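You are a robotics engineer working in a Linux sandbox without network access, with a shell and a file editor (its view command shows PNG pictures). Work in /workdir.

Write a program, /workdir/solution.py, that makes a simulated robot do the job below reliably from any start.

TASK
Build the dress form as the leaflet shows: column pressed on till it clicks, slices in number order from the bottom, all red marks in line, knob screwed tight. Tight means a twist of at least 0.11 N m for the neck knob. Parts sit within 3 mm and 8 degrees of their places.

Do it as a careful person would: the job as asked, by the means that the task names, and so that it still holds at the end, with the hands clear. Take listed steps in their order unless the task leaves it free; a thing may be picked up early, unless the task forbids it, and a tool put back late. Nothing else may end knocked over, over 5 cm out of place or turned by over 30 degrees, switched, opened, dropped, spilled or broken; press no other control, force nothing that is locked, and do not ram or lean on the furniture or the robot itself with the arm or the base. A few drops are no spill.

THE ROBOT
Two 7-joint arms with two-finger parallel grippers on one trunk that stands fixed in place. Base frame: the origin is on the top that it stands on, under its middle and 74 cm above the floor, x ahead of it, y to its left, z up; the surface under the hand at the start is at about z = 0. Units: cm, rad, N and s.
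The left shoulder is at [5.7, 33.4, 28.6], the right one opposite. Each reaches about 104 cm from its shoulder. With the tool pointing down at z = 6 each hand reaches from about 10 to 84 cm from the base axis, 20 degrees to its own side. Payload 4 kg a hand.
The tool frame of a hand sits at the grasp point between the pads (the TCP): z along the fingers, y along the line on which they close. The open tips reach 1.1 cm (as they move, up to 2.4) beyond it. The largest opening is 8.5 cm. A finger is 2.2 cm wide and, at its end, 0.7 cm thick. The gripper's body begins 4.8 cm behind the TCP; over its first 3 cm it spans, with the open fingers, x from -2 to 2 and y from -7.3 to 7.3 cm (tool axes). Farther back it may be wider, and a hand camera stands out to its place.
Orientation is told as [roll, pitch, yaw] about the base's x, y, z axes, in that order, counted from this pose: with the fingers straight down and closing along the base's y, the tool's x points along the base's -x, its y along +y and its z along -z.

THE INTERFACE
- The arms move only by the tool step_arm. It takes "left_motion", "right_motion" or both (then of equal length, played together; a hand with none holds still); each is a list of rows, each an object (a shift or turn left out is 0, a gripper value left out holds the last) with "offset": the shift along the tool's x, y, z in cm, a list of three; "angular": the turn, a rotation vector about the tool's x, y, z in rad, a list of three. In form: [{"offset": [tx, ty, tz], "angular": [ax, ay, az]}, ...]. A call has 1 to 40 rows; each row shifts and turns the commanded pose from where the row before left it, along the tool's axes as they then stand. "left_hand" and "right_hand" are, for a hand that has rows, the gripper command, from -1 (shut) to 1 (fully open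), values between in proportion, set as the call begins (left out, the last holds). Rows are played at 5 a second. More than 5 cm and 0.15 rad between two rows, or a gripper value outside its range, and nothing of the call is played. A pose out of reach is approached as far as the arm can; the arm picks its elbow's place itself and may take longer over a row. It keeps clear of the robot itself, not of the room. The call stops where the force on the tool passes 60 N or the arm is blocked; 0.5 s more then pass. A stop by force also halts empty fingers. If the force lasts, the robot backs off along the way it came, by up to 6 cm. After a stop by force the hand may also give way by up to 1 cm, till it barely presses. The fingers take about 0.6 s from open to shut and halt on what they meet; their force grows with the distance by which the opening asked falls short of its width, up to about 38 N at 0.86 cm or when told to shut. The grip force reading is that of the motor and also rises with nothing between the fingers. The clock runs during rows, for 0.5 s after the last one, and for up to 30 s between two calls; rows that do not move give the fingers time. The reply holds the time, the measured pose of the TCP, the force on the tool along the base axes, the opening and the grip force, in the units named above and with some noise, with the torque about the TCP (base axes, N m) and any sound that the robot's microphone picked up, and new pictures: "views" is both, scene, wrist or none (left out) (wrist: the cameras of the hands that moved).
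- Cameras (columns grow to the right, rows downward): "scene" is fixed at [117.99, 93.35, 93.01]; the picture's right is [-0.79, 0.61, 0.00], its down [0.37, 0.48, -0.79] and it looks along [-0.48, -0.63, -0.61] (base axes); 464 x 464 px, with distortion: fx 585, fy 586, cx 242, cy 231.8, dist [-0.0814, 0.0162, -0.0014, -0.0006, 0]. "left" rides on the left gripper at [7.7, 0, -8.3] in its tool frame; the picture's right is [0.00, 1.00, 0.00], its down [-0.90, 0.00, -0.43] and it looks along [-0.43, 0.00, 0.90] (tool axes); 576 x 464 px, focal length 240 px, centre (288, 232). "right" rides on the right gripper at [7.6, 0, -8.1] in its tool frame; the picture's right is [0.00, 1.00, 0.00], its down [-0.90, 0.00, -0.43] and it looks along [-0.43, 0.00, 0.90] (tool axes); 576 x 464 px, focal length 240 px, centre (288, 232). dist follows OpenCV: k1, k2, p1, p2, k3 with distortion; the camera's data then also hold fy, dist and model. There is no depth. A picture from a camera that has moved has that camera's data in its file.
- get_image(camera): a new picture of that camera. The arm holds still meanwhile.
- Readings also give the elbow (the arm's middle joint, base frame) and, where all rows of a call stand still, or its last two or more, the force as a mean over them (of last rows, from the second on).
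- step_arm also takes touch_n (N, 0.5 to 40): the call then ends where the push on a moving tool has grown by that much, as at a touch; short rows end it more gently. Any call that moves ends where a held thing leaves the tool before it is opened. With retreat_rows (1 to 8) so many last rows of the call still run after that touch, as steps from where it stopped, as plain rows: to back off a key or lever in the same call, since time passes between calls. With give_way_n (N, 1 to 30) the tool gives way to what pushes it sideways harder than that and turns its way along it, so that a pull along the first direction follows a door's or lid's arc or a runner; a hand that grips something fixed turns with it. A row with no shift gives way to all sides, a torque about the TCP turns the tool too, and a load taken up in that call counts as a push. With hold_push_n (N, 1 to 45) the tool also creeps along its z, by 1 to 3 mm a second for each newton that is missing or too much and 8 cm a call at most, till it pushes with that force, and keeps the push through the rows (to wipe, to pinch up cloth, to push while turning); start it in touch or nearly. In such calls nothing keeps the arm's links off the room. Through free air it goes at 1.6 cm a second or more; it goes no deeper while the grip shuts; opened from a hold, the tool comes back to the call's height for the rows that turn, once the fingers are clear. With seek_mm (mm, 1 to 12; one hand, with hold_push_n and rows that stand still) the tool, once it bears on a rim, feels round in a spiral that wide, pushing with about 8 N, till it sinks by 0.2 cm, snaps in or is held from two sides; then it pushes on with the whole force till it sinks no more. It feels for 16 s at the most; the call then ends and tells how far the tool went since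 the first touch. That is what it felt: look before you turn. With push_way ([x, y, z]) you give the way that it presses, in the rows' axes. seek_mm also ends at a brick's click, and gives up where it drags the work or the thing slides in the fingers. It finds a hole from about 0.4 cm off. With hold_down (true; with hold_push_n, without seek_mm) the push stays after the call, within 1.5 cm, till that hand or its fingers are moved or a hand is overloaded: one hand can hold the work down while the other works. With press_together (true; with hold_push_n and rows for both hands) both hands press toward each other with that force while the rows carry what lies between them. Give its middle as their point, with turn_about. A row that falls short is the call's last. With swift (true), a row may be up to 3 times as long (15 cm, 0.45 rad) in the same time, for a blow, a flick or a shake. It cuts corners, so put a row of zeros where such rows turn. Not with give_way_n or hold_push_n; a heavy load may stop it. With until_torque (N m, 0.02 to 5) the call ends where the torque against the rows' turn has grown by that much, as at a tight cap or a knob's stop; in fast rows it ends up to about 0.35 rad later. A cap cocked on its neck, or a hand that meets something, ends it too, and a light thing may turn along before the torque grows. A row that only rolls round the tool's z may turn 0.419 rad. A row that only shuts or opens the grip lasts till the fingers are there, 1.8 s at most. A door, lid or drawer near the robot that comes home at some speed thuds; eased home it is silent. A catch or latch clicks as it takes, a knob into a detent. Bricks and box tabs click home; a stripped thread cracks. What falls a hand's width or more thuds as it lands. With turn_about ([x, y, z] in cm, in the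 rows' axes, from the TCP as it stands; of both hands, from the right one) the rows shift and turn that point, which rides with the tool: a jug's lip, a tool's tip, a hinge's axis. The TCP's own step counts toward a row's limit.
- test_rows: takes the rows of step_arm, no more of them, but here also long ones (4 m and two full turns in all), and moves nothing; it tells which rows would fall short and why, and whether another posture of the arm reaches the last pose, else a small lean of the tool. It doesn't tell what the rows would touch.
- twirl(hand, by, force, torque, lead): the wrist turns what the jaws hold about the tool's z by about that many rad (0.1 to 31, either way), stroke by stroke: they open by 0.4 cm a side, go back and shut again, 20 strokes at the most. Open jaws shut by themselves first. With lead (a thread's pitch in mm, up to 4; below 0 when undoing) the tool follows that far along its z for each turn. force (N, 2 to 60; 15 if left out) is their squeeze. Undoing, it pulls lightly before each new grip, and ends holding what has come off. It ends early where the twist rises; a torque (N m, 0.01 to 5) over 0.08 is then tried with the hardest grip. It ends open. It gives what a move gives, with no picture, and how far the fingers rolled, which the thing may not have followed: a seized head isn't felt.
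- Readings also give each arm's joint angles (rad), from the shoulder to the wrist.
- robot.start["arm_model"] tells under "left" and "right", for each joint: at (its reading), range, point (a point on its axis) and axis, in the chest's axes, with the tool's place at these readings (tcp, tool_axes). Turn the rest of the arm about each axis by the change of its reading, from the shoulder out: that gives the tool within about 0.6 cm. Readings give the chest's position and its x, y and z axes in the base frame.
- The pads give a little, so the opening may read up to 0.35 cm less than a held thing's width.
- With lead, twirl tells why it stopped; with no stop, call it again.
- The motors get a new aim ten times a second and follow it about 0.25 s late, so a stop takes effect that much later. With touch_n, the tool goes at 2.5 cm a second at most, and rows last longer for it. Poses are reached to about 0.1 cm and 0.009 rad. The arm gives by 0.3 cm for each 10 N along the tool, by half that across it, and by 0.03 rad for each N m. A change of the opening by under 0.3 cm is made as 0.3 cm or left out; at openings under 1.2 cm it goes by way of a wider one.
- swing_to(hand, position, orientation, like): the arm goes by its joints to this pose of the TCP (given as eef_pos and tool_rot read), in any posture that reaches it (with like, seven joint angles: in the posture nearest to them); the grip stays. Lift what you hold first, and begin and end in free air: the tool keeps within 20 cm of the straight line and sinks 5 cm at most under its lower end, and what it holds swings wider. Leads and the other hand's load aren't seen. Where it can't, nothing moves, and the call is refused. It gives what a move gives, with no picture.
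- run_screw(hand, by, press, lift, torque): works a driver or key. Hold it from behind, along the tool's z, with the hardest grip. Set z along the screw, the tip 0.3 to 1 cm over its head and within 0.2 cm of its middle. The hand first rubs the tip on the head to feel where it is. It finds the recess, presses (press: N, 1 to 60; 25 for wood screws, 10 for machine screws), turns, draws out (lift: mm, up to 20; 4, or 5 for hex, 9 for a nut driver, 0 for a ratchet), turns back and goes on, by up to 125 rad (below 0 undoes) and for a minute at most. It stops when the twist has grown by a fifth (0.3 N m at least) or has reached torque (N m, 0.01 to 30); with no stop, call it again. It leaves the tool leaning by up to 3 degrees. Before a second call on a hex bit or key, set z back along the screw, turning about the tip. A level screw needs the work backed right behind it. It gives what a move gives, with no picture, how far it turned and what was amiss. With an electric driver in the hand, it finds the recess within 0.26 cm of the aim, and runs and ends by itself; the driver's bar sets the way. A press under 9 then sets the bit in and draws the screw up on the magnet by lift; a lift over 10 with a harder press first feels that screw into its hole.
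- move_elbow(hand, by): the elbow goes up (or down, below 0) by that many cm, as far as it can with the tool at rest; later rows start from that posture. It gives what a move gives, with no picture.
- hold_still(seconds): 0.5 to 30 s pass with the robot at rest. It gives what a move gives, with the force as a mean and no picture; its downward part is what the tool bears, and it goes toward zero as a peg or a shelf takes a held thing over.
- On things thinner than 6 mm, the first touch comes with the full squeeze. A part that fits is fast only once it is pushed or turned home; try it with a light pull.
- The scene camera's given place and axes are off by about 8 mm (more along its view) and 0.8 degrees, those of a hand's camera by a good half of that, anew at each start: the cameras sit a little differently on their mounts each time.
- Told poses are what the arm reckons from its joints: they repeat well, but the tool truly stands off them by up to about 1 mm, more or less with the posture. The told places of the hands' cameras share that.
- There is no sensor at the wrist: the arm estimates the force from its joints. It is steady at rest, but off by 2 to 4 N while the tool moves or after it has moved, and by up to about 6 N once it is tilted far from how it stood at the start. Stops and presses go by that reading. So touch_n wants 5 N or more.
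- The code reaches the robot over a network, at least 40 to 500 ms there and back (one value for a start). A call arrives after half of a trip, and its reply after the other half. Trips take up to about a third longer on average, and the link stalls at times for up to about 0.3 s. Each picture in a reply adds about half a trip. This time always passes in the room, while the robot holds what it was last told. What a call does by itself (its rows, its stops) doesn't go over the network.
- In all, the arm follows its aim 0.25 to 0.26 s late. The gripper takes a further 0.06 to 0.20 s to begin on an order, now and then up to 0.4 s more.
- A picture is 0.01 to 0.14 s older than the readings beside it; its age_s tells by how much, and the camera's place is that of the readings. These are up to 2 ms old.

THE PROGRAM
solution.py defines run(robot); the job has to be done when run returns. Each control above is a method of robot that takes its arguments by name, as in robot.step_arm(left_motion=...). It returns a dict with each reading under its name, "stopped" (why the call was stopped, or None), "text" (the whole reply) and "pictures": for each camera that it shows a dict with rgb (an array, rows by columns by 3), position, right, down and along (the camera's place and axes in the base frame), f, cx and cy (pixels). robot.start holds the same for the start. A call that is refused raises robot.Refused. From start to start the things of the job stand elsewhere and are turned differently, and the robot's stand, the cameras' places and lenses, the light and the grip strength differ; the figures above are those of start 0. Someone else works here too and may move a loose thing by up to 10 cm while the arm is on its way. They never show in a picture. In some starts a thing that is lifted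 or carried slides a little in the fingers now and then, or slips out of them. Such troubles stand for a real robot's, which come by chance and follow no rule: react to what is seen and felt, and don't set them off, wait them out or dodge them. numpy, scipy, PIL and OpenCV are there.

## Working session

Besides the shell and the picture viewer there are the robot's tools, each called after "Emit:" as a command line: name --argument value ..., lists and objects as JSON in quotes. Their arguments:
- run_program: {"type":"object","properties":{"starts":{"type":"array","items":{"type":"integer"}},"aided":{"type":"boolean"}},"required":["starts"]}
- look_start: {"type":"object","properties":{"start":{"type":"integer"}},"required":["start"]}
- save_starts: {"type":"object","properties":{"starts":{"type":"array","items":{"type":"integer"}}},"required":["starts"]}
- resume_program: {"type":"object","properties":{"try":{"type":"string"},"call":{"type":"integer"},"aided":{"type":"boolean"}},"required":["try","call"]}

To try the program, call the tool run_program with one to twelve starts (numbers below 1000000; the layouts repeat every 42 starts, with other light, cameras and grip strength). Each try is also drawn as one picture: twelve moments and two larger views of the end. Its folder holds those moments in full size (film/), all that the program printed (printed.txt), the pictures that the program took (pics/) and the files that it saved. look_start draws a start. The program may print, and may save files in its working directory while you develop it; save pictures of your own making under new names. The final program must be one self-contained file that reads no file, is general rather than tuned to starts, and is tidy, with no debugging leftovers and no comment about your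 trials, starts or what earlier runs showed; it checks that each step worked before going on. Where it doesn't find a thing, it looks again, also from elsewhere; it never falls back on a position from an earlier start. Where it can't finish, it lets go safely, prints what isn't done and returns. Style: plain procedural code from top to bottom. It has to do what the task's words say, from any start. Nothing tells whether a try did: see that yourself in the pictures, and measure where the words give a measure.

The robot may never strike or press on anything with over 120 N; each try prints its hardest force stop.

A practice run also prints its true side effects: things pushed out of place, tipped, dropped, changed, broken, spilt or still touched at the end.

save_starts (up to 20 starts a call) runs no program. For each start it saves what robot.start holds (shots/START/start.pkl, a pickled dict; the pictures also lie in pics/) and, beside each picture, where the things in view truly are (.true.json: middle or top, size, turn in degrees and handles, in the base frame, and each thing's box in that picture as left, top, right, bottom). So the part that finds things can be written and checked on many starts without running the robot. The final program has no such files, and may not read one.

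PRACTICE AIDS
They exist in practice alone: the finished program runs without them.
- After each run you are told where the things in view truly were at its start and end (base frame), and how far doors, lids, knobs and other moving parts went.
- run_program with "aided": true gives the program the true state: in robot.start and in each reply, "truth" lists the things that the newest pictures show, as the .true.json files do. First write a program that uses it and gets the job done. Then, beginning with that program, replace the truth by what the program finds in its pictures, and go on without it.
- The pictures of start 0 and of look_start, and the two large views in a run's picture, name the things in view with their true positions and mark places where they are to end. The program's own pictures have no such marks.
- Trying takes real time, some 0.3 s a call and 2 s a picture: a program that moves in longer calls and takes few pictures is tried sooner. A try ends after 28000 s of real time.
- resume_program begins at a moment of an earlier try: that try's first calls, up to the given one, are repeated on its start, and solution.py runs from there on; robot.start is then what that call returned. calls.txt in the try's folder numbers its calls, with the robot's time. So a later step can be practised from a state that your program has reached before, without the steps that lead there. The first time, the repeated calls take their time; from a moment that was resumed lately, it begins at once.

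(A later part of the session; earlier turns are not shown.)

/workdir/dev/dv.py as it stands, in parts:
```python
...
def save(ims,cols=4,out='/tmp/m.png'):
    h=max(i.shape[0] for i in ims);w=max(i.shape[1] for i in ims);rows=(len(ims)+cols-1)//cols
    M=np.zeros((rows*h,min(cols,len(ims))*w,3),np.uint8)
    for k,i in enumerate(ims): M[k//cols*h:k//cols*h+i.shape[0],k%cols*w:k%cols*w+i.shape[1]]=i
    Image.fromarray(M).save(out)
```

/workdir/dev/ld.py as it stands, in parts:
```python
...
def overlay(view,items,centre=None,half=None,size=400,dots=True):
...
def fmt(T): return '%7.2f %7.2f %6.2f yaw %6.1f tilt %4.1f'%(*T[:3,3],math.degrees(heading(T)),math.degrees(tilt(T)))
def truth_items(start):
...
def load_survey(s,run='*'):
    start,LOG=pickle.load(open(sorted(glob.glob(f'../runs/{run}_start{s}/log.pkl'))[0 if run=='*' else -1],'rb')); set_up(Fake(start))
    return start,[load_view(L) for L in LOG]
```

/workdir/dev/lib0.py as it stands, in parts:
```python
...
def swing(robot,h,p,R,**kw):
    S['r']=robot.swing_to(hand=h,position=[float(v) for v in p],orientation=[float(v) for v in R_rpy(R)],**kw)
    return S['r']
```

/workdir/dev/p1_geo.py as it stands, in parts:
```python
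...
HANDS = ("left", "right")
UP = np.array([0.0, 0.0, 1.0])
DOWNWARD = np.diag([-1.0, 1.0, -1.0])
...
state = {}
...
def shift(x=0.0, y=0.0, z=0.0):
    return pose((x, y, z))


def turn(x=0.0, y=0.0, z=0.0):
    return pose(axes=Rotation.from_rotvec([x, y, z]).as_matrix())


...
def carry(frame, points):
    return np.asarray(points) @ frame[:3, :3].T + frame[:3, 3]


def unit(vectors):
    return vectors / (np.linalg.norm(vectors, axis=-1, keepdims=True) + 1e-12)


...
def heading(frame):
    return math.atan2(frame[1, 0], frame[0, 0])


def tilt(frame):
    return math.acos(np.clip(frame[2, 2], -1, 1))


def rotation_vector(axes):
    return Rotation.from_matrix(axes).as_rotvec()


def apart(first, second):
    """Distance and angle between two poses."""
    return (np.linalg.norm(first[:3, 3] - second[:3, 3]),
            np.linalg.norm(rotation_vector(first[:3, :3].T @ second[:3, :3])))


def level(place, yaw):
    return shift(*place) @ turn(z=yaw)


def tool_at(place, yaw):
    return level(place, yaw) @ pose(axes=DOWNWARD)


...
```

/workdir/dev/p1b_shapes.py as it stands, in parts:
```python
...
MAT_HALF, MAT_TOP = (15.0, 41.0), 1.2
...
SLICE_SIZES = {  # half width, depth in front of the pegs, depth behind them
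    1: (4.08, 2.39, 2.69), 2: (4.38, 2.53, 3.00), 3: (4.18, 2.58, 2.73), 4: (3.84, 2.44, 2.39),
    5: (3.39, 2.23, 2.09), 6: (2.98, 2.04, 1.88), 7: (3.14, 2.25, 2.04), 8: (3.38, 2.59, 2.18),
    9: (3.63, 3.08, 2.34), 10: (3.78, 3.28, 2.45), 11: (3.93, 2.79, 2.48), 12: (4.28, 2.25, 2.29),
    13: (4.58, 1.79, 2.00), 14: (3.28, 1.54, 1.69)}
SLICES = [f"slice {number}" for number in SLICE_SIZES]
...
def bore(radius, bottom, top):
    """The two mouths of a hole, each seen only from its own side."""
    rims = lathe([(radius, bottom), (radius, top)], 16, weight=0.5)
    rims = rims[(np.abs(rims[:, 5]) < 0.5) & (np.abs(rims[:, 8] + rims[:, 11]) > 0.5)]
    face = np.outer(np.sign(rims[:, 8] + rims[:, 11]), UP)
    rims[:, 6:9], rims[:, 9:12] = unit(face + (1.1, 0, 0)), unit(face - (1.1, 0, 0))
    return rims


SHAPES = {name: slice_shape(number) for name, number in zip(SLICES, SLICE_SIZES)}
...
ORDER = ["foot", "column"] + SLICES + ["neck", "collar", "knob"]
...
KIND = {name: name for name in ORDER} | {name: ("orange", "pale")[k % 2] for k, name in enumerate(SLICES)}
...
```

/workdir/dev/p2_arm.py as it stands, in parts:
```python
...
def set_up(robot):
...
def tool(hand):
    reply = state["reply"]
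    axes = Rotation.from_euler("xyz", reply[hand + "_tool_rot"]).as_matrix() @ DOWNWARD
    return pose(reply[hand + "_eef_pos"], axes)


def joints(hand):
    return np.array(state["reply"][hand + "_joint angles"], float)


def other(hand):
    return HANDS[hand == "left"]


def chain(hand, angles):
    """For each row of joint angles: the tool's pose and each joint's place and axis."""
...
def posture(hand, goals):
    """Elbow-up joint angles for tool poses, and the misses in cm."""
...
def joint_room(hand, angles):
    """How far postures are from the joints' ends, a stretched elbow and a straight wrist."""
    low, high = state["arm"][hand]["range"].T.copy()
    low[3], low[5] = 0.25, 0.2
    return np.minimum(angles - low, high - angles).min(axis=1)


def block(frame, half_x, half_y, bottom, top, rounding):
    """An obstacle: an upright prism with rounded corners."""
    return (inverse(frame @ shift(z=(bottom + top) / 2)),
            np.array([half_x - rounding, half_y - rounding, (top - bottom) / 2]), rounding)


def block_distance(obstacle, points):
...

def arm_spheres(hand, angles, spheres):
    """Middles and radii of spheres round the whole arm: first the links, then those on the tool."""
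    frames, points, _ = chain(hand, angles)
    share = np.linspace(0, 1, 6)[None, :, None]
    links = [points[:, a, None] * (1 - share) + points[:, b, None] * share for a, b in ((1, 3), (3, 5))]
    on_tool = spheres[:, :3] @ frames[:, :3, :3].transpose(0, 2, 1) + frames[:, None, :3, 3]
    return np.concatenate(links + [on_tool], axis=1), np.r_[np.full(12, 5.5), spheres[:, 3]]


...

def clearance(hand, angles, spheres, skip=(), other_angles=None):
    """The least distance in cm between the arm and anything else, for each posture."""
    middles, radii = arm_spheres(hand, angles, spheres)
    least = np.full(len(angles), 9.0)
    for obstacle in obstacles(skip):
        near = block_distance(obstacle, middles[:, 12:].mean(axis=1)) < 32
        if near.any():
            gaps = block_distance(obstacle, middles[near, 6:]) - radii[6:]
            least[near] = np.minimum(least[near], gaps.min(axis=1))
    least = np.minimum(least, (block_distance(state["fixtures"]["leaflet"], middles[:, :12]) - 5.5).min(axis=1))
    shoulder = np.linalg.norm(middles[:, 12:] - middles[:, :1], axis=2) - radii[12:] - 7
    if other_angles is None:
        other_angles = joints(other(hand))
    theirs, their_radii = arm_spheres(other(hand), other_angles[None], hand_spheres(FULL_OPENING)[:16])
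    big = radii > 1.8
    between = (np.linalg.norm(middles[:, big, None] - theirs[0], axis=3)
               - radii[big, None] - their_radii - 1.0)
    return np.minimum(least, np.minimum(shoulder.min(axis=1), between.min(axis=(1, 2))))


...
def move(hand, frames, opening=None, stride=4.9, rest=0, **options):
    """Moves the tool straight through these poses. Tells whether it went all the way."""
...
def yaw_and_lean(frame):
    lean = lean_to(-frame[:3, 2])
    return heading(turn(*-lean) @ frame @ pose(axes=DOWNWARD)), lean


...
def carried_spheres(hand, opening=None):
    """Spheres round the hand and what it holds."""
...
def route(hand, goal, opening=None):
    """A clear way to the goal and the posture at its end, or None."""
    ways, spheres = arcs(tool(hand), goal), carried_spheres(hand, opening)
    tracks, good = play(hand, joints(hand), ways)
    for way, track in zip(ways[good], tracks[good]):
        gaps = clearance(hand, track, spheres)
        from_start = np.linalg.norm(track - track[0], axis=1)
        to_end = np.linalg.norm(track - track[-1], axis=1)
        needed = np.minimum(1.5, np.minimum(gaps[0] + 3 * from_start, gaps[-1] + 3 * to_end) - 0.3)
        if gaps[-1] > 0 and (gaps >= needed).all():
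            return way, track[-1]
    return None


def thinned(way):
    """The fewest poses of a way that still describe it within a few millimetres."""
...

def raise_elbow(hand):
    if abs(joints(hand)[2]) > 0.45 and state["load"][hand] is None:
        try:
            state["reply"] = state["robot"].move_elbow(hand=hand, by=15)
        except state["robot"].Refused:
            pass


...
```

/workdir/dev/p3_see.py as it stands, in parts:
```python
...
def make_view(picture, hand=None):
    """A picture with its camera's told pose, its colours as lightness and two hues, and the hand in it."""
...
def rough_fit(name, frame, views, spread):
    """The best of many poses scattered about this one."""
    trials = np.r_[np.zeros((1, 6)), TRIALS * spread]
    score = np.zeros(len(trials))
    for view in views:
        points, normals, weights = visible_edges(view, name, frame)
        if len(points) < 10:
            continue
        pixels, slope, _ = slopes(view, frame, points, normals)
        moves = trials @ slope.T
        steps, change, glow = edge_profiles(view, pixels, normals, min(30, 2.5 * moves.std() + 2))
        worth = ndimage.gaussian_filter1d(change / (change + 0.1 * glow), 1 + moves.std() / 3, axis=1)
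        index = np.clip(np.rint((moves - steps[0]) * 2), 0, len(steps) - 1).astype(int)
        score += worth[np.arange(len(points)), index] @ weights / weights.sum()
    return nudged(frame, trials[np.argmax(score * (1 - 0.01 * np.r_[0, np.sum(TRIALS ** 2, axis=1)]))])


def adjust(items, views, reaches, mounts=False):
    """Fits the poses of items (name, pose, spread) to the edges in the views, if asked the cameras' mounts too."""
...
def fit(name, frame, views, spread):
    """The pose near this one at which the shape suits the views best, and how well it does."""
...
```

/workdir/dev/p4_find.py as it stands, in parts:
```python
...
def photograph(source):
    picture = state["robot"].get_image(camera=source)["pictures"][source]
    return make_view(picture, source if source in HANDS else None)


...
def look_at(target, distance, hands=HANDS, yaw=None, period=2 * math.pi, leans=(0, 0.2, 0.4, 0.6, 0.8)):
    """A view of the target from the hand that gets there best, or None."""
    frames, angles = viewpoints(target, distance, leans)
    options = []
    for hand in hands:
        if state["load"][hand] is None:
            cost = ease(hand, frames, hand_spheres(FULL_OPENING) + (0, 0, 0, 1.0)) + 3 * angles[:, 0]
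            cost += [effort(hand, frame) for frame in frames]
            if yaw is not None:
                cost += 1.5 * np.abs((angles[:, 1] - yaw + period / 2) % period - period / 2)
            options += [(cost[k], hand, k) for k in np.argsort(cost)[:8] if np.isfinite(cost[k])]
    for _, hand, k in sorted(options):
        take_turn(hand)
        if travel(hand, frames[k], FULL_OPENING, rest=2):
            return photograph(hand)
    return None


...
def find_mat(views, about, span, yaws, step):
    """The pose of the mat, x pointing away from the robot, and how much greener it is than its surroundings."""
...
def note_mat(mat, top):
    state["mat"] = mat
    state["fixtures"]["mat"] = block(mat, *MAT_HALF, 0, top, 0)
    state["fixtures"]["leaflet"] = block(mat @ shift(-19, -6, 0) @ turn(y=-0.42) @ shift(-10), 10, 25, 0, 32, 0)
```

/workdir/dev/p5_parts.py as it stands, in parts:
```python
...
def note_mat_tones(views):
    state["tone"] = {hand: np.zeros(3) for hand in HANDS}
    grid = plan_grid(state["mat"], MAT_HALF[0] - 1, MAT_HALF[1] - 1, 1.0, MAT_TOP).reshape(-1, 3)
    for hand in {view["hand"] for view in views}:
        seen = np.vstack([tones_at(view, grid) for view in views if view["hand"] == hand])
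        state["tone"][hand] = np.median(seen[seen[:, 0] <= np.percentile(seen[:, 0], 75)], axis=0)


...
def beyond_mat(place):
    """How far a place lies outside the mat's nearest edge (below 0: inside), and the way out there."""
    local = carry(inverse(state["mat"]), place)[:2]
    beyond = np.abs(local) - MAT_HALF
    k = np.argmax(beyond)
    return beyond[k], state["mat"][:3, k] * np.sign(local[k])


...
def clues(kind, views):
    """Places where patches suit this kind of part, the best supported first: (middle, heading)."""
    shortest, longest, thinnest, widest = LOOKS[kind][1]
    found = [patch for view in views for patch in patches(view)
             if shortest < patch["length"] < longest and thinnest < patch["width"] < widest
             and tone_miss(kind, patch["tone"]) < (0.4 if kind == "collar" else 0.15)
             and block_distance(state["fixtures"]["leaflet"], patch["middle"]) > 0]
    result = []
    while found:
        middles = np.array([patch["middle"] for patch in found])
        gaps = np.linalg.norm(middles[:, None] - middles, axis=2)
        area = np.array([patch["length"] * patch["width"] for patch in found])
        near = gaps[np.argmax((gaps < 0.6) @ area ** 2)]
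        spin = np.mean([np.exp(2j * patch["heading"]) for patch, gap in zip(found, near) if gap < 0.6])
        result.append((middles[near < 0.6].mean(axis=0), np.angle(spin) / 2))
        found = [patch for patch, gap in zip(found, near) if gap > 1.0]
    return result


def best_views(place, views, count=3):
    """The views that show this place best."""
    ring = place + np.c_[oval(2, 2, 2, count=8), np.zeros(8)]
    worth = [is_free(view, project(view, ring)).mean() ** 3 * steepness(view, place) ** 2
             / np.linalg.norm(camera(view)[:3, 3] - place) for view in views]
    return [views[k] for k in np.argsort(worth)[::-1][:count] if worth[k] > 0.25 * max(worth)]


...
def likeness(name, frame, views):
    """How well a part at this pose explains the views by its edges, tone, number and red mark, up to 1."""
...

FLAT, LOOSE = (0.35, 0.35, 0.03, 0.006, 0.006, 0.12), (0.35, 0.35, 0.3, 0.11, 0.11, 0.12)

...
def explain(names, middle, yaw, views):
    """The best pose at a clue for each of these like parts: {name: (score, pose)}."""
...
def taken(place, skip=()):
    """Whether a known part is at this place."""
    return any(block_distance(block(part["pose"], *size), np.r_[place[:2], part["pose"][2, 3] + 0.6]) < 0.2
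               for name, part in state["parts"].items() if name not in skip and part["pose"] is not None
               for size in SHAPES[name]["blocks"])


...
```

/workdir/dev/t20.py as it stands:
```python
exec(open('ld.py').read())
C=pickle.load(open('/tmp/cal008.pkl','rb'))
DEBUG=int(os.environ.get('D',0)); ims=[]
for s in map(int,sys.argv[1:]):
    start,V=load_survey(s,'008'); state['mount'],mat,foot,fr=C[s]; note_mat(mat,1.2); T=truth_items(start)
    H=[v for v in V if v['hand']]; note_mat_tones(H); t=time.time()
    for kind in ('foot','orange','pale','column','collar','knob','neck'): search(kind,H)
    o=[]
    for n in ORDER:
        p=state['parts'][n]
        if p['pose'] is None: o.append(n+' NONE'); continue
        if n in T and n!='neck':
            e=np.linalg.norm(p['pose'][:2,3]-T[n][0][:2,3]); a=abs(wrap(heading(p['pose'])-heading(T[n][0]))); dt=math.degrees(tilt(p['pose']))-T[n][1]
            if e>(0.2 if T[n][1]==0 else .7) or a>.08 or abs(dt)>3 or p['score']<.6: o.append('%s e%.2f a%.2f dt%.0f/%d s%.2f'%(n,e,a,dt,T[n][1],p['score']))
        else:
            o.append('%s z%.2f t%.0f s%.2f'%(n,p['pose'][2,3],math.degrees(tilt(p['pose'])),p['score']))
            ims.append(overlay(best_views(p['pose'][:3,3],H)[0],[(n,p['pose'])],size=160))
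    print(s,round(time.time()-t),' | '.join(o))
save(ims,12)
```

View /tmp/m.png

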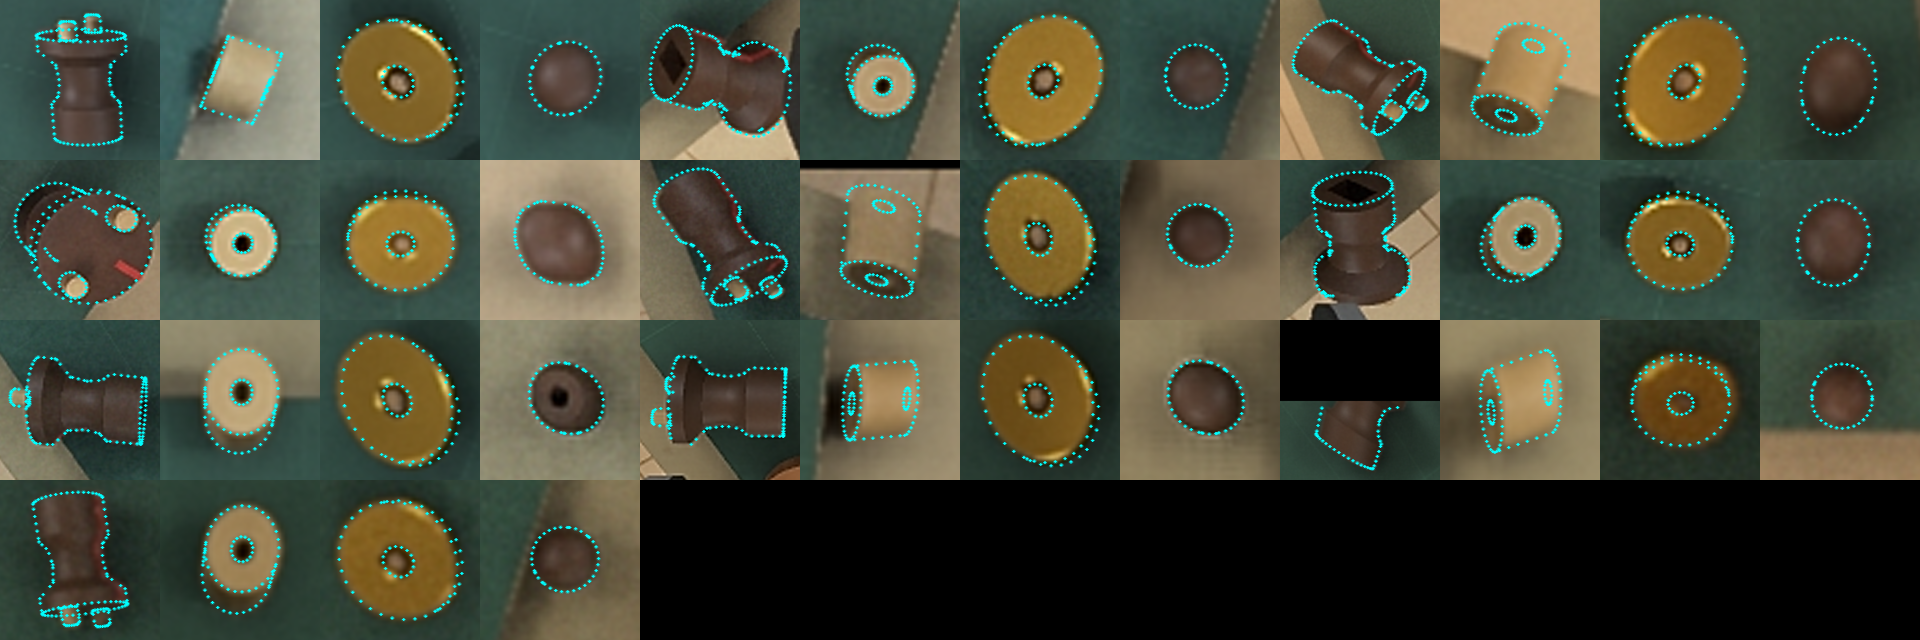

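```bash
cd /workdir/dev; export OMP_NUM_THREADS=1 OPENBLAS_NUM_THREADS=1; python3 - <<'EOF'
s=open('p1b_shapes.py').read()
s=s.replace('''    face = np.outer(np.sign(rims[:, 8] + rims[:, 11]), UP)
    rims[:, 6:9], rims[:, 9:12] = unit(face + (1.1, 0, 0)), unit(face - (1.1, 0, 0))
''','''    rims[:, 6:9] = rims[:, 9:12] = np.outer(np.sign(rims[:, 8] + rims[:, 11]), UP / 2)
''')
open('p1b_shapes.py','w').write(s)
EOF
grep -h -o '"name": "[a-z ]*"' ../shots/*/pics/*.true.json ../runs/*/pics/*.true.json 2>/dev/null| sort | uniq -c; cat > t21.py <<'EOF'
exec(open('ld.py').read())
for f in ('006_start14','007_start7'):
    start,LOG=pickle.load(open(f'../runs/{f}/log.pkl','rb')); seen=set()
    for L in LOG:
        for t in L.get('truth') or []:
            if t['name'] not in ('form slice',) and t['name'] not in seen: seen.add(t['name']); print(t)
C=pickle.load(open('/tmp/cal008.pkl','rb')); ims=[]
for s,n in ((16,'slice 12'),(18,'slice 9'),(18,'slice 7')):
    start,V=load_survey(s,'008'); state['mount'],mat,foot,fr=C[s]; note_mat(mat,1.2); T=truth_items(start)
    H=[v for v in V if v['hand']]; note_mat_tones(H); print(T[n][2])
    for m,y in clues(KIND[n],H):
        if np.linalg.norm(m[:2]-T[n][0][:2,3])<3:
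            o=explain([x for x in SLICES if KIND[x]==KIND[n]],m,y,H); print(m,y,taken(m),{k:round(float(v[0]),2) for k,v in o.items()},fmt(o[n][1]))
            ims+=[overlay(v,[(n,o[n][1])],size=300) for v in best_views(m,H)]
            break
save(ims,3)
EOF
python3 t21.py
```

```text
     60 "name": "form foot"
     60 "name": "form neck"
    840 "name": "form slice"
{'name': 'form foot', 'centre': [56.5, 2.0, 2.7], 'size': [9.6, 9.6, 3.0], 'yaw': 90.0, 'tilt': 0, 'foot_top_z': [1.2, 4.2]}
{'name': 'form neck', 'centre': [60.4, -34.4, 2.2], 'size': [2.4, 2.3, 2.0], 'yaw': -74.0, 'tilt': 0, 'foot_top_z': [1.2, 3.2]}
{'name': 'form foot', 'centre': [51.5, 7.0, 2.7], 'size': [9.6, 9.6, 3.0], 'yaw': 90.0, 'tilt': 0, 'foot_top_z': [1.2, 4.2]}
{'name': 'form neck', 'centre': [61.6, -31.4, 2.2], 'size': [2.4, 2.3, 2.0], 'yaw': -75.0, 'tilt': 0, 'foot_top_z': [1.2, 3.2]}
{'name': 'form slice', 'centre': [64.7, 4.1, 1.9], 'size': [8.6, 4.6, 1.9], 'yaw': -83.0, 'tilt': 27, 'foot_top_z': [-0.2, 4.1]}
[64.327  4.141  2.   ] -1.4742379244867092 False {'slice 2': 0.17, 'slice 4': 0.26, 'slice 6': 0.1, 'slice 8': 0.33, 'slice 10': 0.18, 'slice 12': 0.33, 'slice 14': 0.23}   63.99    4.11   1.06 yaw  -82.8 tilt  8.0
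{'name': 'form slice', 'centre': [53.3, 17.3, 1.9], 'size': [7.3, 5.4, 1.9], 'yaw': 112.0, 'tilt': 19, 'foot_top_z': [-0.3, 4.1]}
[53.019 17.063  2.   ] -1.0208963006278338 False {'slice 1': 0.25, 'slice 3': 0.24, 'slice 5': 0.48, 'slice 7': 0.36, 'slice 9': 0.26, 'slice 11': 0.17, 'slice 13': 0.22}   52.36   16.38   1.71 yaw  119.9 tilt 13.1
{'name': 'form slice', 'centre': [25.8, 38.4, 1.8], 'size': [6.3, 4.3, 1.9], 'yaw': -143.0, 'tilt': 26, 'foot_top_z': [-0.2, 3.8]}
[26.071 37.952  2.   ] 0.6776033829019226 False {'slice 1': 0.47, 'slice 3': 0.49, 'slice 5': 0.48, 'slice 7': 0.67, 'slice 9': 0.39, 'slice 11': 0.27, 'slice 13': 0.17}   26.17   38.10   0.90 yaw   37.3 tilt 27.2
```

View /tmp/m.png

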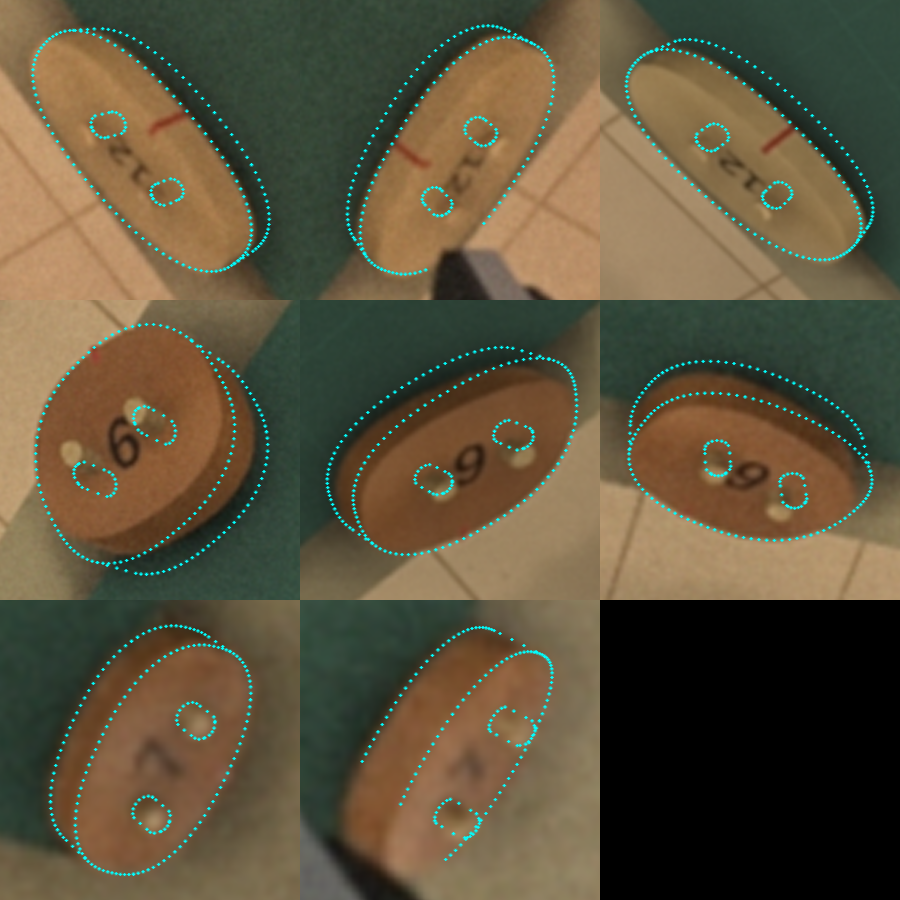

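```bash
cd /workdir/dev; export OMP_NUM_THREADS=1 OPENBLAS_NUM_THREADS=1; python3 - <<'EOF'
s=open('p5_parts.py').read()
i=s.index('FLAT, LOOSE =')
s=s[:i]+'''FLAT, SLOPING = (0.35, 0.35, 0.03, 0.006, 0.006, 0.12), (0.35, 0.35, 0.12, 0.05, 0.05, 0.12)
LYING = (0.3, 0.35, 0.35, 0.2, 0.1, 0.01)


def slice_rests(name, middle, yaw):
    """The ways in which a slice may lie at a place, flat or across the mat's edge: (pose, spread)."""
    _, front, back = SLICE_SIZES[SLICES.index(name) + 1]
    beyond, outward = beyond_mat(middle)
    from_middle = turn(z=yaw) @ shift(0, (front - back) / 2, -0.6)
    reach = np.max(carry(from_middle, SHAPES[name]["edges"][:, :3]) @ outward)
    poses = [(shift(*middle[:2], floor + 0.6) @ from_middle, FLAT)
             for floor, possible in ((MAT_TOP, beyond < 0.8), (0.0, beyond > reach - 0.8)) if possible]
    if -0.8 < beyond < reach + 0.8:
        slopes = np.arange(0.05, 0.9, 0.01)
        misses = reach * np.sin(slopes) + (max(beyond, 0.1) - 0.6 * np.sin(slopes)) * np.tan(slopes) - MAT_TOP
        slope = slopes[np.argmin(np.abs(misses))]
        height = reach * math.sin(slope) + 0.6 * math.cos(slope)
        poses.append((shift(*middle[:2], height) @ turn(*np.cross(UP, outward) * slope) @ from_middle, SLOPING))
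    return poses


def resting_poses(name, middle, yaw):
    """The ways in which a part may lie at a place: (pose, spread)."""
    if name in SLICES:
        return slice_rests(name, middle, yaw) + slice_rests(name, middle, yaw + math.pi)
    beyond, height = beyond_mat(middle)[0], SHAPES[name]["height"]
    floors = [MAT_TOP] * int(beyond < 1.0) + [0.0] * int(beyond > 0.5)
    poses = [(level((*middle[:2], floor), yaw), FLAT) for floor in floors]
    if name == "collar":
        poses.insert(0, (level((*middle[:2], 2.1), 0), (0.35, 0.35, 0.2, 0.01, 0.01, 0.01)))
    if name in ("column", "neck", "knob"):
        radius, slope = {"column": (1.72, 0.1), "neck": (1.2, 0.0), "knob": (1.25, 0.0)}[name]
        poses += [(level((*middle[:2], floor + radius), yaw + by) @ turn(y=math.pi / 2 - slope) @ shift(z=-0.52 * height), LYING)
                  for floor in floors for by in np.array([0, 2, 1, 3, 4, 6, 5, 7][:4 if name == "neck" else 8]) * math.pi / 4]
    return poses


def spun(name, frame, views):
    """The fit of the foot or the column after finding how it is turned about its own axis."""
    frame = max((frame @ turn(z=by) for by in np.arange(0, 2 * math.pi, 0.09)), key=lambda one: likeness(name, one, views))
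    return fit(name, frame, views, (0.05, 0.05, 0.03, 0.01, 0.01, 0.06))[0]


def explain(names, clue, views):
    """Which of these like parts suits a clue best: (score, name, pose)."""
    def size_miss(name):
        return np.abs(np.sort(np.ptp(SHAPES[name]["skin"], axis=0)[:2]) + 0.3 - clue["size"]).sum()

    best, views = (0.0, None, None), best_views(clue["middle"], views)
    for name in sorted(names, key=size_miss) if views else ():
        for start, spread in resting_poses(name, clue["middle"], clue["heading"]):
            frame = fit(name, start, views, spread)[0]
            best = max(best, (likeness(name, frame, views), name, frame), key=lambda one: one[0])
        if best[0] > 0.76:
            break
    score, name, frame = best
    if name in ("foot", "column"):
        frame = spun(name, frame, views)
        score = likeness(name, frame, views)
    return score, name, frame


def taken(place):
    """Whether a known part is at this place."""
    return any(block_distance(block(part["pose"], *size), np.r_[place[:2], part["pose"][2, 3] + 0.6]) < 0.2
               for name, part in state["parts"].items() if part["pose"] is not None
               for size in SHAPES[name]["blocks"])


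def search(kind, views):
    """Notes the parts of this kind that the views show at places where no part is known."""
    names = [name for name in ORDER if KIND[name] == kind and not state["parts"][name]["built"]]
    for clue in clues(kind, views)[:8 + 4 * len(names)]:
        if all(state["parts"][name]["score"] > 0.62 for name in names):
            break
        if not taken(clue["middle"]):
            score, name, frame = explain(names, clue, views)
            if DEBUG: print("   ", kind, clue["middle"][:2].round(1), name, round(float(score), 2))
            if score > 0.35 and score > state["parts"][name]["score"]:
                state["parts"][name].update(pose=frame, score=score)
DEBUG=0
'''
s=s.replace('''        spin = np.mean([np.exp(2j * patch["heading"]) for patch, gap in zip(found, near) if gap < 0.6])
        result.append((middles[near < 0.6].mean(axis=0), np.angle(spin) / 2))
''','''        group = [patch for patch, gap in zip(found, near) if gap < 0.6]
        result.append({"middle": middles[near < 0.6].mean(axis=0),
                       "heading": np.angle(np.mean([np.exp(2j * patch["heading"]) for patch in group])) / 2,
                       "size": np.median([(patch["width"], patch["length"]) for patch in group], axis=0)})
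''').replace("the best supported first: (middle, heading).","the best supported first.")
open('p5_parts.py','w').write(s)
s=open('p3_see.py').read()
s=s.replace("score += worth[np.arange(len(points)), index] @ weights / weights.sum()","score += worth[np.arange(len(points)), index] @ np.sqrt(weights) / np.sqrt(weights).sum()")
open('p3_see.py','w').write(s)
EOF
sed -i 's/if e>(0.2 if/if e>(0.3 if/' t20.py; python3 t20.py 1 2 4 5 9 12 13 15 16 18
```

```text
1 4 column z2.59 t84 s0.78 | neck z1.11 t91 s0.65 | collar z2.04 t0 s0.71 | knob z1.21 t0 s0.96
2 8 column z2.51 t101 s0.47 | slice 8 e0.30 a0.01 dt0/0 s0.91 | neck z1.20 t0 s0.85 | collar z1.99 t0 s0.79 | knob z1.19 t0 s0.95
4 5 column z2.61 t84 s0.73 | neck z1.12 t87 s0.69 | collar z2.15 t0 s0.75 | knob z1.22 t0 s0.95
5 5 column z1.22 t1 s0.76 | neck z1.21 t0 s0.72 | collar z2.08 t0 s0.74 | knob z1.35 t98 s0.90
9 6 column z2.54 t84 s0.45 | neck z1.25 t88 s0.61 | collar z2.01 t0 s0.61 | knob z-0.01 t0 s0.95
12 5 column z2.35 t97 s0.60 | neck z1.19 t0 s0.88 | collar z2.13 t0 s0.76 | knob z1.20 t0 s0.86
13 4 column z2.45 t79 s0.65 | neck z1.21 t0 s0.87 | collar z1.22 t0 s0.61 | knob z0.00 t0 s0.88
15 6 column z2.62 t82 s0.58 | neck z0.99 t90 s0.74 | collar z2.16 t0 s0.59 | knob z-0.03 t0 s0.95
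16 20 column z2.63 t84 s0.46 | slice 11 e0.11 a0.00 dt0/0 s0.59 | slice 12 e0.58 a0.01 dt1/27 s0.59 | neck z0.84 t92 s0.73 | collar z1.20 t0 s0.54 | knob z2.30 t91 s0.69
18 10 column z2.68 t83 s0.78 | slice 7 e0.42 a3.13 dt1/26 s0.67 | neck z1.19 t0 s0.86 | collar z2.14 t0 s0.81 | knob z-0.01 t0 s0.84
```

```bash
cd /workdir/dev; python3 - <<'EOF'
s=open('p2_arm.py').read()
i=s.index('def raise_elbow(hand):')
s=s[:i]+'''def swing(hand, goal):
    """Takes the arm by its joints to the goal, elbow up, where that way is well clear. Tells whether it did."""
    angles, miss = posture(hand, goal[None])
    track = np.linspace(joints(hand), angles[0], 40)
    if miss[0] > 0.15 or joint_room(hand, angles)[0] < 0.05 or clearance(hand, track, carried_spheres(hand)).min() < 3:
        return False
    orientation = Rotation.from_matrix(goal[:3, :3] @ DOWNWARD).as_euler("xyz")
    try:
        state["reply"] = state["robot"].swing_to(hand=hand, position=goal[:3, 3].tolist(),
                                                 orientation=orientation.tolist(), like=angles[0].tolist())
    except state["robot"].Refused:
        return False
    trace("swing", hand, track[0].round(2), track[-1].round(2))  #D
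    state["aim"][hand] = None
    return not state["reply"]["stopped"]


def glide(hand, goal, opening=None, rest=0):
    """Brings the tool to the goal along a clear way. Tells whether it got there."""
    found = route(hand, goal, opening)
    if found is None:
        return False
    move(hand, thinned(found[0]), opening, rest=rest)
    distance, angle = apart(tool(hand), goal)
    if not (distance < 1.0 and angle < 0.05): trace("glide missed", hand, distance, angle, joints(hand), found[1].round(2), state["reply"]["text"][:300])  #D
    return distance < 1.0 and angle < 0.05


def travel(hand, goal, opening=None, rest=0):
    """Like glide, but where that fails it rises, swings over the goal and comes down there."""
    if glide(hand, goal, opening, rest):
        return True
    trace("no glide", hand, joints(hand), goal[:3, 3].round(1))  #D
    for height in (22, 34):
        if tool(hand)[2, 3] < height:
            glide(hand, shift(z=height - tool(hand)[2, 3]) @ tool(hand))
        if swing(hand, shift(z=max(0, height - goal[2, 3])) @ goal):
            return glide(hand, goal, opening, rest)
    return False


def raise_elbow(hand):
    """Brings an elbow that has drifted aside back up."""
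    if abs(joints(hand)[2]) > 0.7 and not swing(hand, tool(hand)):
        try:
            state["reply"] = state["robot"].move_elbow(hand=hand, by=15)
        except state["robot"].Refused:
            pass


def parking(hand):
    side = 1 if hand == "left" else -1
    return [tool_at((47, side * 54, 34), side * yaw) for yaw in (2.4, 1.6, 3.2, 0.8, 4.0, 0.0, 4.8)]


def parked_joints(hand):
    return posture(hand, np.array(parking(hand)[:1]))[0][0]


def is_parked(hand):
    return apart(tool(hand), parking(hand)[0])[0] < 3


def park(hand):
    """Takes a hand out of the other one's way."""
    if not is_parked(hand):
        spots = sorted(parking(hand), key=lambda spot: apart(spot, tool(hand))[1])
        if not any(glide(hand, spot) for spot in spots[:3]):
            travel(hand, parking(hand)[0])
        raise_elbow(hand)


def take_turn(hand):
    """Clears the stage for this hand."""
    park(other(hand))
    raise_elbow(hand)


def effort(hand, goals):
    """A small cost for the turn to each goal and for a change of hands."""
    angles = np.linalg.norm(rotation_vector(tool(hand)[:3, :3].T @ goals[:, :3, :3]), axis=1)
    return 0.08 * angles + 0.3 * is_parked(hand)


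def ease(hand, goals, spheres, skip=(), least=0.0):
    """A cost for each tool pose: low where the arm reaches it freely, infinite where it doesn't."""
    angles, miss = posture(hand, goals)
    room = joint_room(hand, angles)
    cost = np.full(len(goals), np.inf)
    good = (miss < 0.15) & (room > 0.06)
    if good.any():
        gaps = clearance(hand, angles[good], spheres, skip, parked_joints(other(hand)), goals[good])
        cost[good] = np.where(gaps > least, 4 * np.maximum(0, 0.35 - room[good]) + 2 * np.maximum(0, 0.3 - gaps), np.inf)
    return cost
'''
s=s.replace('''def arm_spheres(hand, angles, spheres):
    """Middles and radii of spheres round the whole arm: first the links, then those on the tool."""
    frames, points, _ = chain(hand, angles)
''','''def arm_spheres(hand, angles, spheres, tools=None):
    """Middles and radii of spheres round the whole arm: first the links, then those on the tool."""
    frames, points, _ = chain(hand, angles)
    frames = frames if tools is None else tools
''')
s=s.replace('''def clearance(hand, angles, spheres, skip=(), other_angles=None):''','''def clearance(hand, angles, spheres, skip=(), other_angles=None, tools=None):''')
s=s.replace("middles, radii = arm_spheres(hand, angles, spheres)\n","middles, radii = arm_spheres(hand, angles, spheres, tools)\n")
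s=s.replace("gaps = clearance(hand, track, spheres)\n","gaps = clearance(hand, track, spheres, tools=way)\n")
s+='''

def trace(*a):  #D
    print("%6.1f" % state["reply"]["t"], *[np.round(x, 2) if isinstance(x, (float, np.ndarray)) else x for x in a], flush=True)  #D


def show(frame):  #D
    return "[%.2f %.2f %.2f yaw %.1f tilt %.1f]" % (*frame[:3, 3], math.degrees(heading(frame)), math.degrees(tilt(frame)))  #D
'''
open('p2_arm.py','w').write(s)
s=open('p4_find.py').read()
s=s.replace("            cost += [effort(hand, frame) for frame in frames]\n","            cost += effort(hand, frames)\n")
s=s.replace('''    return make_view(picture, source if source in HANDS else None)
''','''    view = make_view(picture, source if source in HANDS else None)
    state["views"].append({k: view[k] for k in ("picture", "hand", "tool", "opening") if k in view})  #D
    return view
''')
s=s.replace('''    for _, hand, k in sorted(options):
''','''    for _, hand, k in sorted(options)[:6]:
''')
open('p4_find.py','w').write(s)
EOF
cat > p6_survey.py <<'EOF'


# ---------------------------------------------------------------- the survey and close looks

KINDS = ("foot", "orange", "pale", "column", "collar", "knob", "neck")
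ON_TABLE = np.array([0.5, 0.5, 1e-3, 1e-4, 1e-4, 0.05])


def locate_mat():
    """Finds the mat roughly with the fixed camera, again with the hands out of the way."""
    view = make_view(state["robot"].start["pictures"]["scene"])
    for _ in range(2):
        mat, contrast = find_mat([view], shift(50), 40, np.arange(-1.57, 1.57, 0.05), 1.0)
        note_mat(find_mat([view], mat, 3, np.arange(-0.05, 0.051, 0.01), 0.3)[0], 7)
        for hand in HANDS:
            park(hand)
        view = photograph("scene")
    return contrast > 0.08


def overview(height=33):
    """Views of the whole mat and its surroundings, each half from the hand on that side."""
    mat, views = state["mat"], []
    for hand, side in zip(HANDS, (1, -1)):
        for along, across in ((38, 5), (24, -5), (8, 8)):
            views.append(look_at(carry(mat, (across, side * along, 2)), height, [hand], heading(mat), math.pi))
        first = yaw_and_lean(tool(hand))[0]
        for by in (0, 2.1, 4.2):
            views.append(look_at(carry(mat, (2, 0, 2)), height - 10, [hand], first + by))
    return [view for view in views if view]


def calibrate(views, names, reaches):
    """Fits the cameras' mounts together with the mat and those of these parts that lie flat."""
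    parts = state["parts"]
    names = [name for name in names if parts[name]["score"] > 0.5 and tilt(parts[name]["pose"]) < 0.03]
    flat = [level((*parts[name]["pose"][:2, 3], MAT_TOP * (parts[name]["pose"][2, 3] > 0.6)), heading(parts[name]["pose"]))
            for name in names]
    items = [(name, frame, ON_TABLE) for name, frame in zip(["mat"] + names, [state["mat"]] + flat)]
    mat, *frames = adjust(items, views, reaches, mounts=True)
    note_mat(mat, MAT_TOP)
    for name, frame in zip(names, frames):
        parts[name]["pose"] = frame
    for view in views:
        view.pop("patches", None)


def survey():
    """Finds the mat and the parts, and learns how the hands' cameras sit. Tells whether the foot was found."""
    if not locate_mat():
        return False
    for height in (33, 39):
        views = overview(height)
        if {view["hand"] for view in views} == set(HANDS):
            note_mat(find_mat(views, state["mat"], 4, np.arange(-0.05, 0.051, 0.01), 0.3)[0], MAT_TOP)
            note_mat_tones(views)
            calibrate(views, [], (1.0, 1.0, 0.6, 0.3, 0.2, 0.1))
            search("foot", views)
            calibrate(views, ["foot"], (0.5, 0.3, 0.2, 0.1, 0.05))
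            for kind in KINDS:
                search(kind, views)
            calibrate(views, ["foot"] + SLICES, (0.2, 0.1, 0.05, 0.05))
            trace("survey", len(views), [(n, round(float(p["score"]), 2)) for n, p in state["parts"].items() if p["score"] < 0.7], [np.round(apart(np.eye(4), m), 3) for m in state["mount"].values()])  #D
            if state["parts"]["foot"]["pose"] is not None:
                state["parts"]["foot"]["built"] = True
                return True
    return False


def middle_of(name):
    return carry(state["parts"][name]["pose"], (0, 0, SHAPES[name]["height"] / 2))


def confirm(name, views):
    """Updates a loose part, or the one that is there instead, from close views. Tells whether it is there."""
    part = state["parts"][name]
    if name in SLICES:
        frame = fit(name, part["pose"], views, FLAT if tilt(part["pose"]) < 0.03 else SLOPING)[0]
        score = likeness(name, frame, views)
        if score > 0.72:
            part.update(pose=frame, score=score)
            return True
    rivals = [one for one in ORDER if KIND[one] == KIND[name] and not state["parts"][one]["built"]]
    middle = middle_of(name)
    clue = min([one for one in clues(KIND[name], views) if np.linalg.norm(one["middle"][:2] - middle[:2]) < 2.0]
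               or [{"middle": middle, "heading": heading(part["pose"]), "size": np.zeros(2)}],
               key=lambda one: np.linalg.norm(one["middle"][:2] - middle[:2]))
    score, found, frame = explain(rivals, clue, views)
    trace("confirm", name, found, score)  #D
    part["score"] = 0.0
    if score > 0.45:
        state["parts"][found].update(pose=frame, score=score)
    return part["score"] > 0


def close_views(name, hands=HANDS):
    """One close view of a slice that lies flat, else two from different sides."""
    middle, frame = middle_of(name), state["parts"][name]["pose"]
    views = [look_at(middle, 17, hands, heading(frame) if name in SLICES else None, math.pi)]
    if views[0] and not (name in SLICES and tilt(frame) < 0.03):
        hand = views[0]["hand"]
        views.append(look_at(middle, 16, [hand], yaw_and_lean(tool(hand))[0], leans=(0.55, 0.7)))
    return [view for view in views if view]
EOF
cat > e7.py <<'EOF'


def run(robot):
    import pickle
    set_up(robot)
    survey()
    pickle.dump((robot.start,state['views']),open('log.pkl','wb'))
    out={}
    for name in ('column','neck','collar','knob'):
        if state['parts'][name]['pose'] is None: continue
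        a=show(state['parts'][name]['pose'])
        V=close_views(name); ok=confirm(name,V)
        trace(name,a,ok,show(state['parts'][name]['pose']),state['parts'][name]['score'])
        m=middle_of(name); h=V[0]['hand']; y=yaw_and_lean(tool(h))[0]
        if name!='column':
            for k in range(3): V.append(look_at(m,15,[h],y+2.1*k,leans=(0.9,)))
        out[name]=[{k: v[k] for k in ("picture", "hand", "tool", "opening")} for v in V if v]
    pickle.dump((out,{k:state[k] for k in ('parts','mount','mat','tone')}),open('close.pkl','wb'))
EOF
cat > mk.sh <<'EOF'
cd /workdir/dev; cat p1_geo.py p1b_shapes.py p2_arm.py p3_see.py p4_find.py p5_parts.py p6_survey.py $(ls p7*.py p8*.py 2>/dev/null) $1 > ../solution.py; python3 -m pyflakes ../solution.py 2>/dev/null; python3 -m py_compile ../solution.py
EOF
sh mk.sh e7.py
```

```text
(no output)
```

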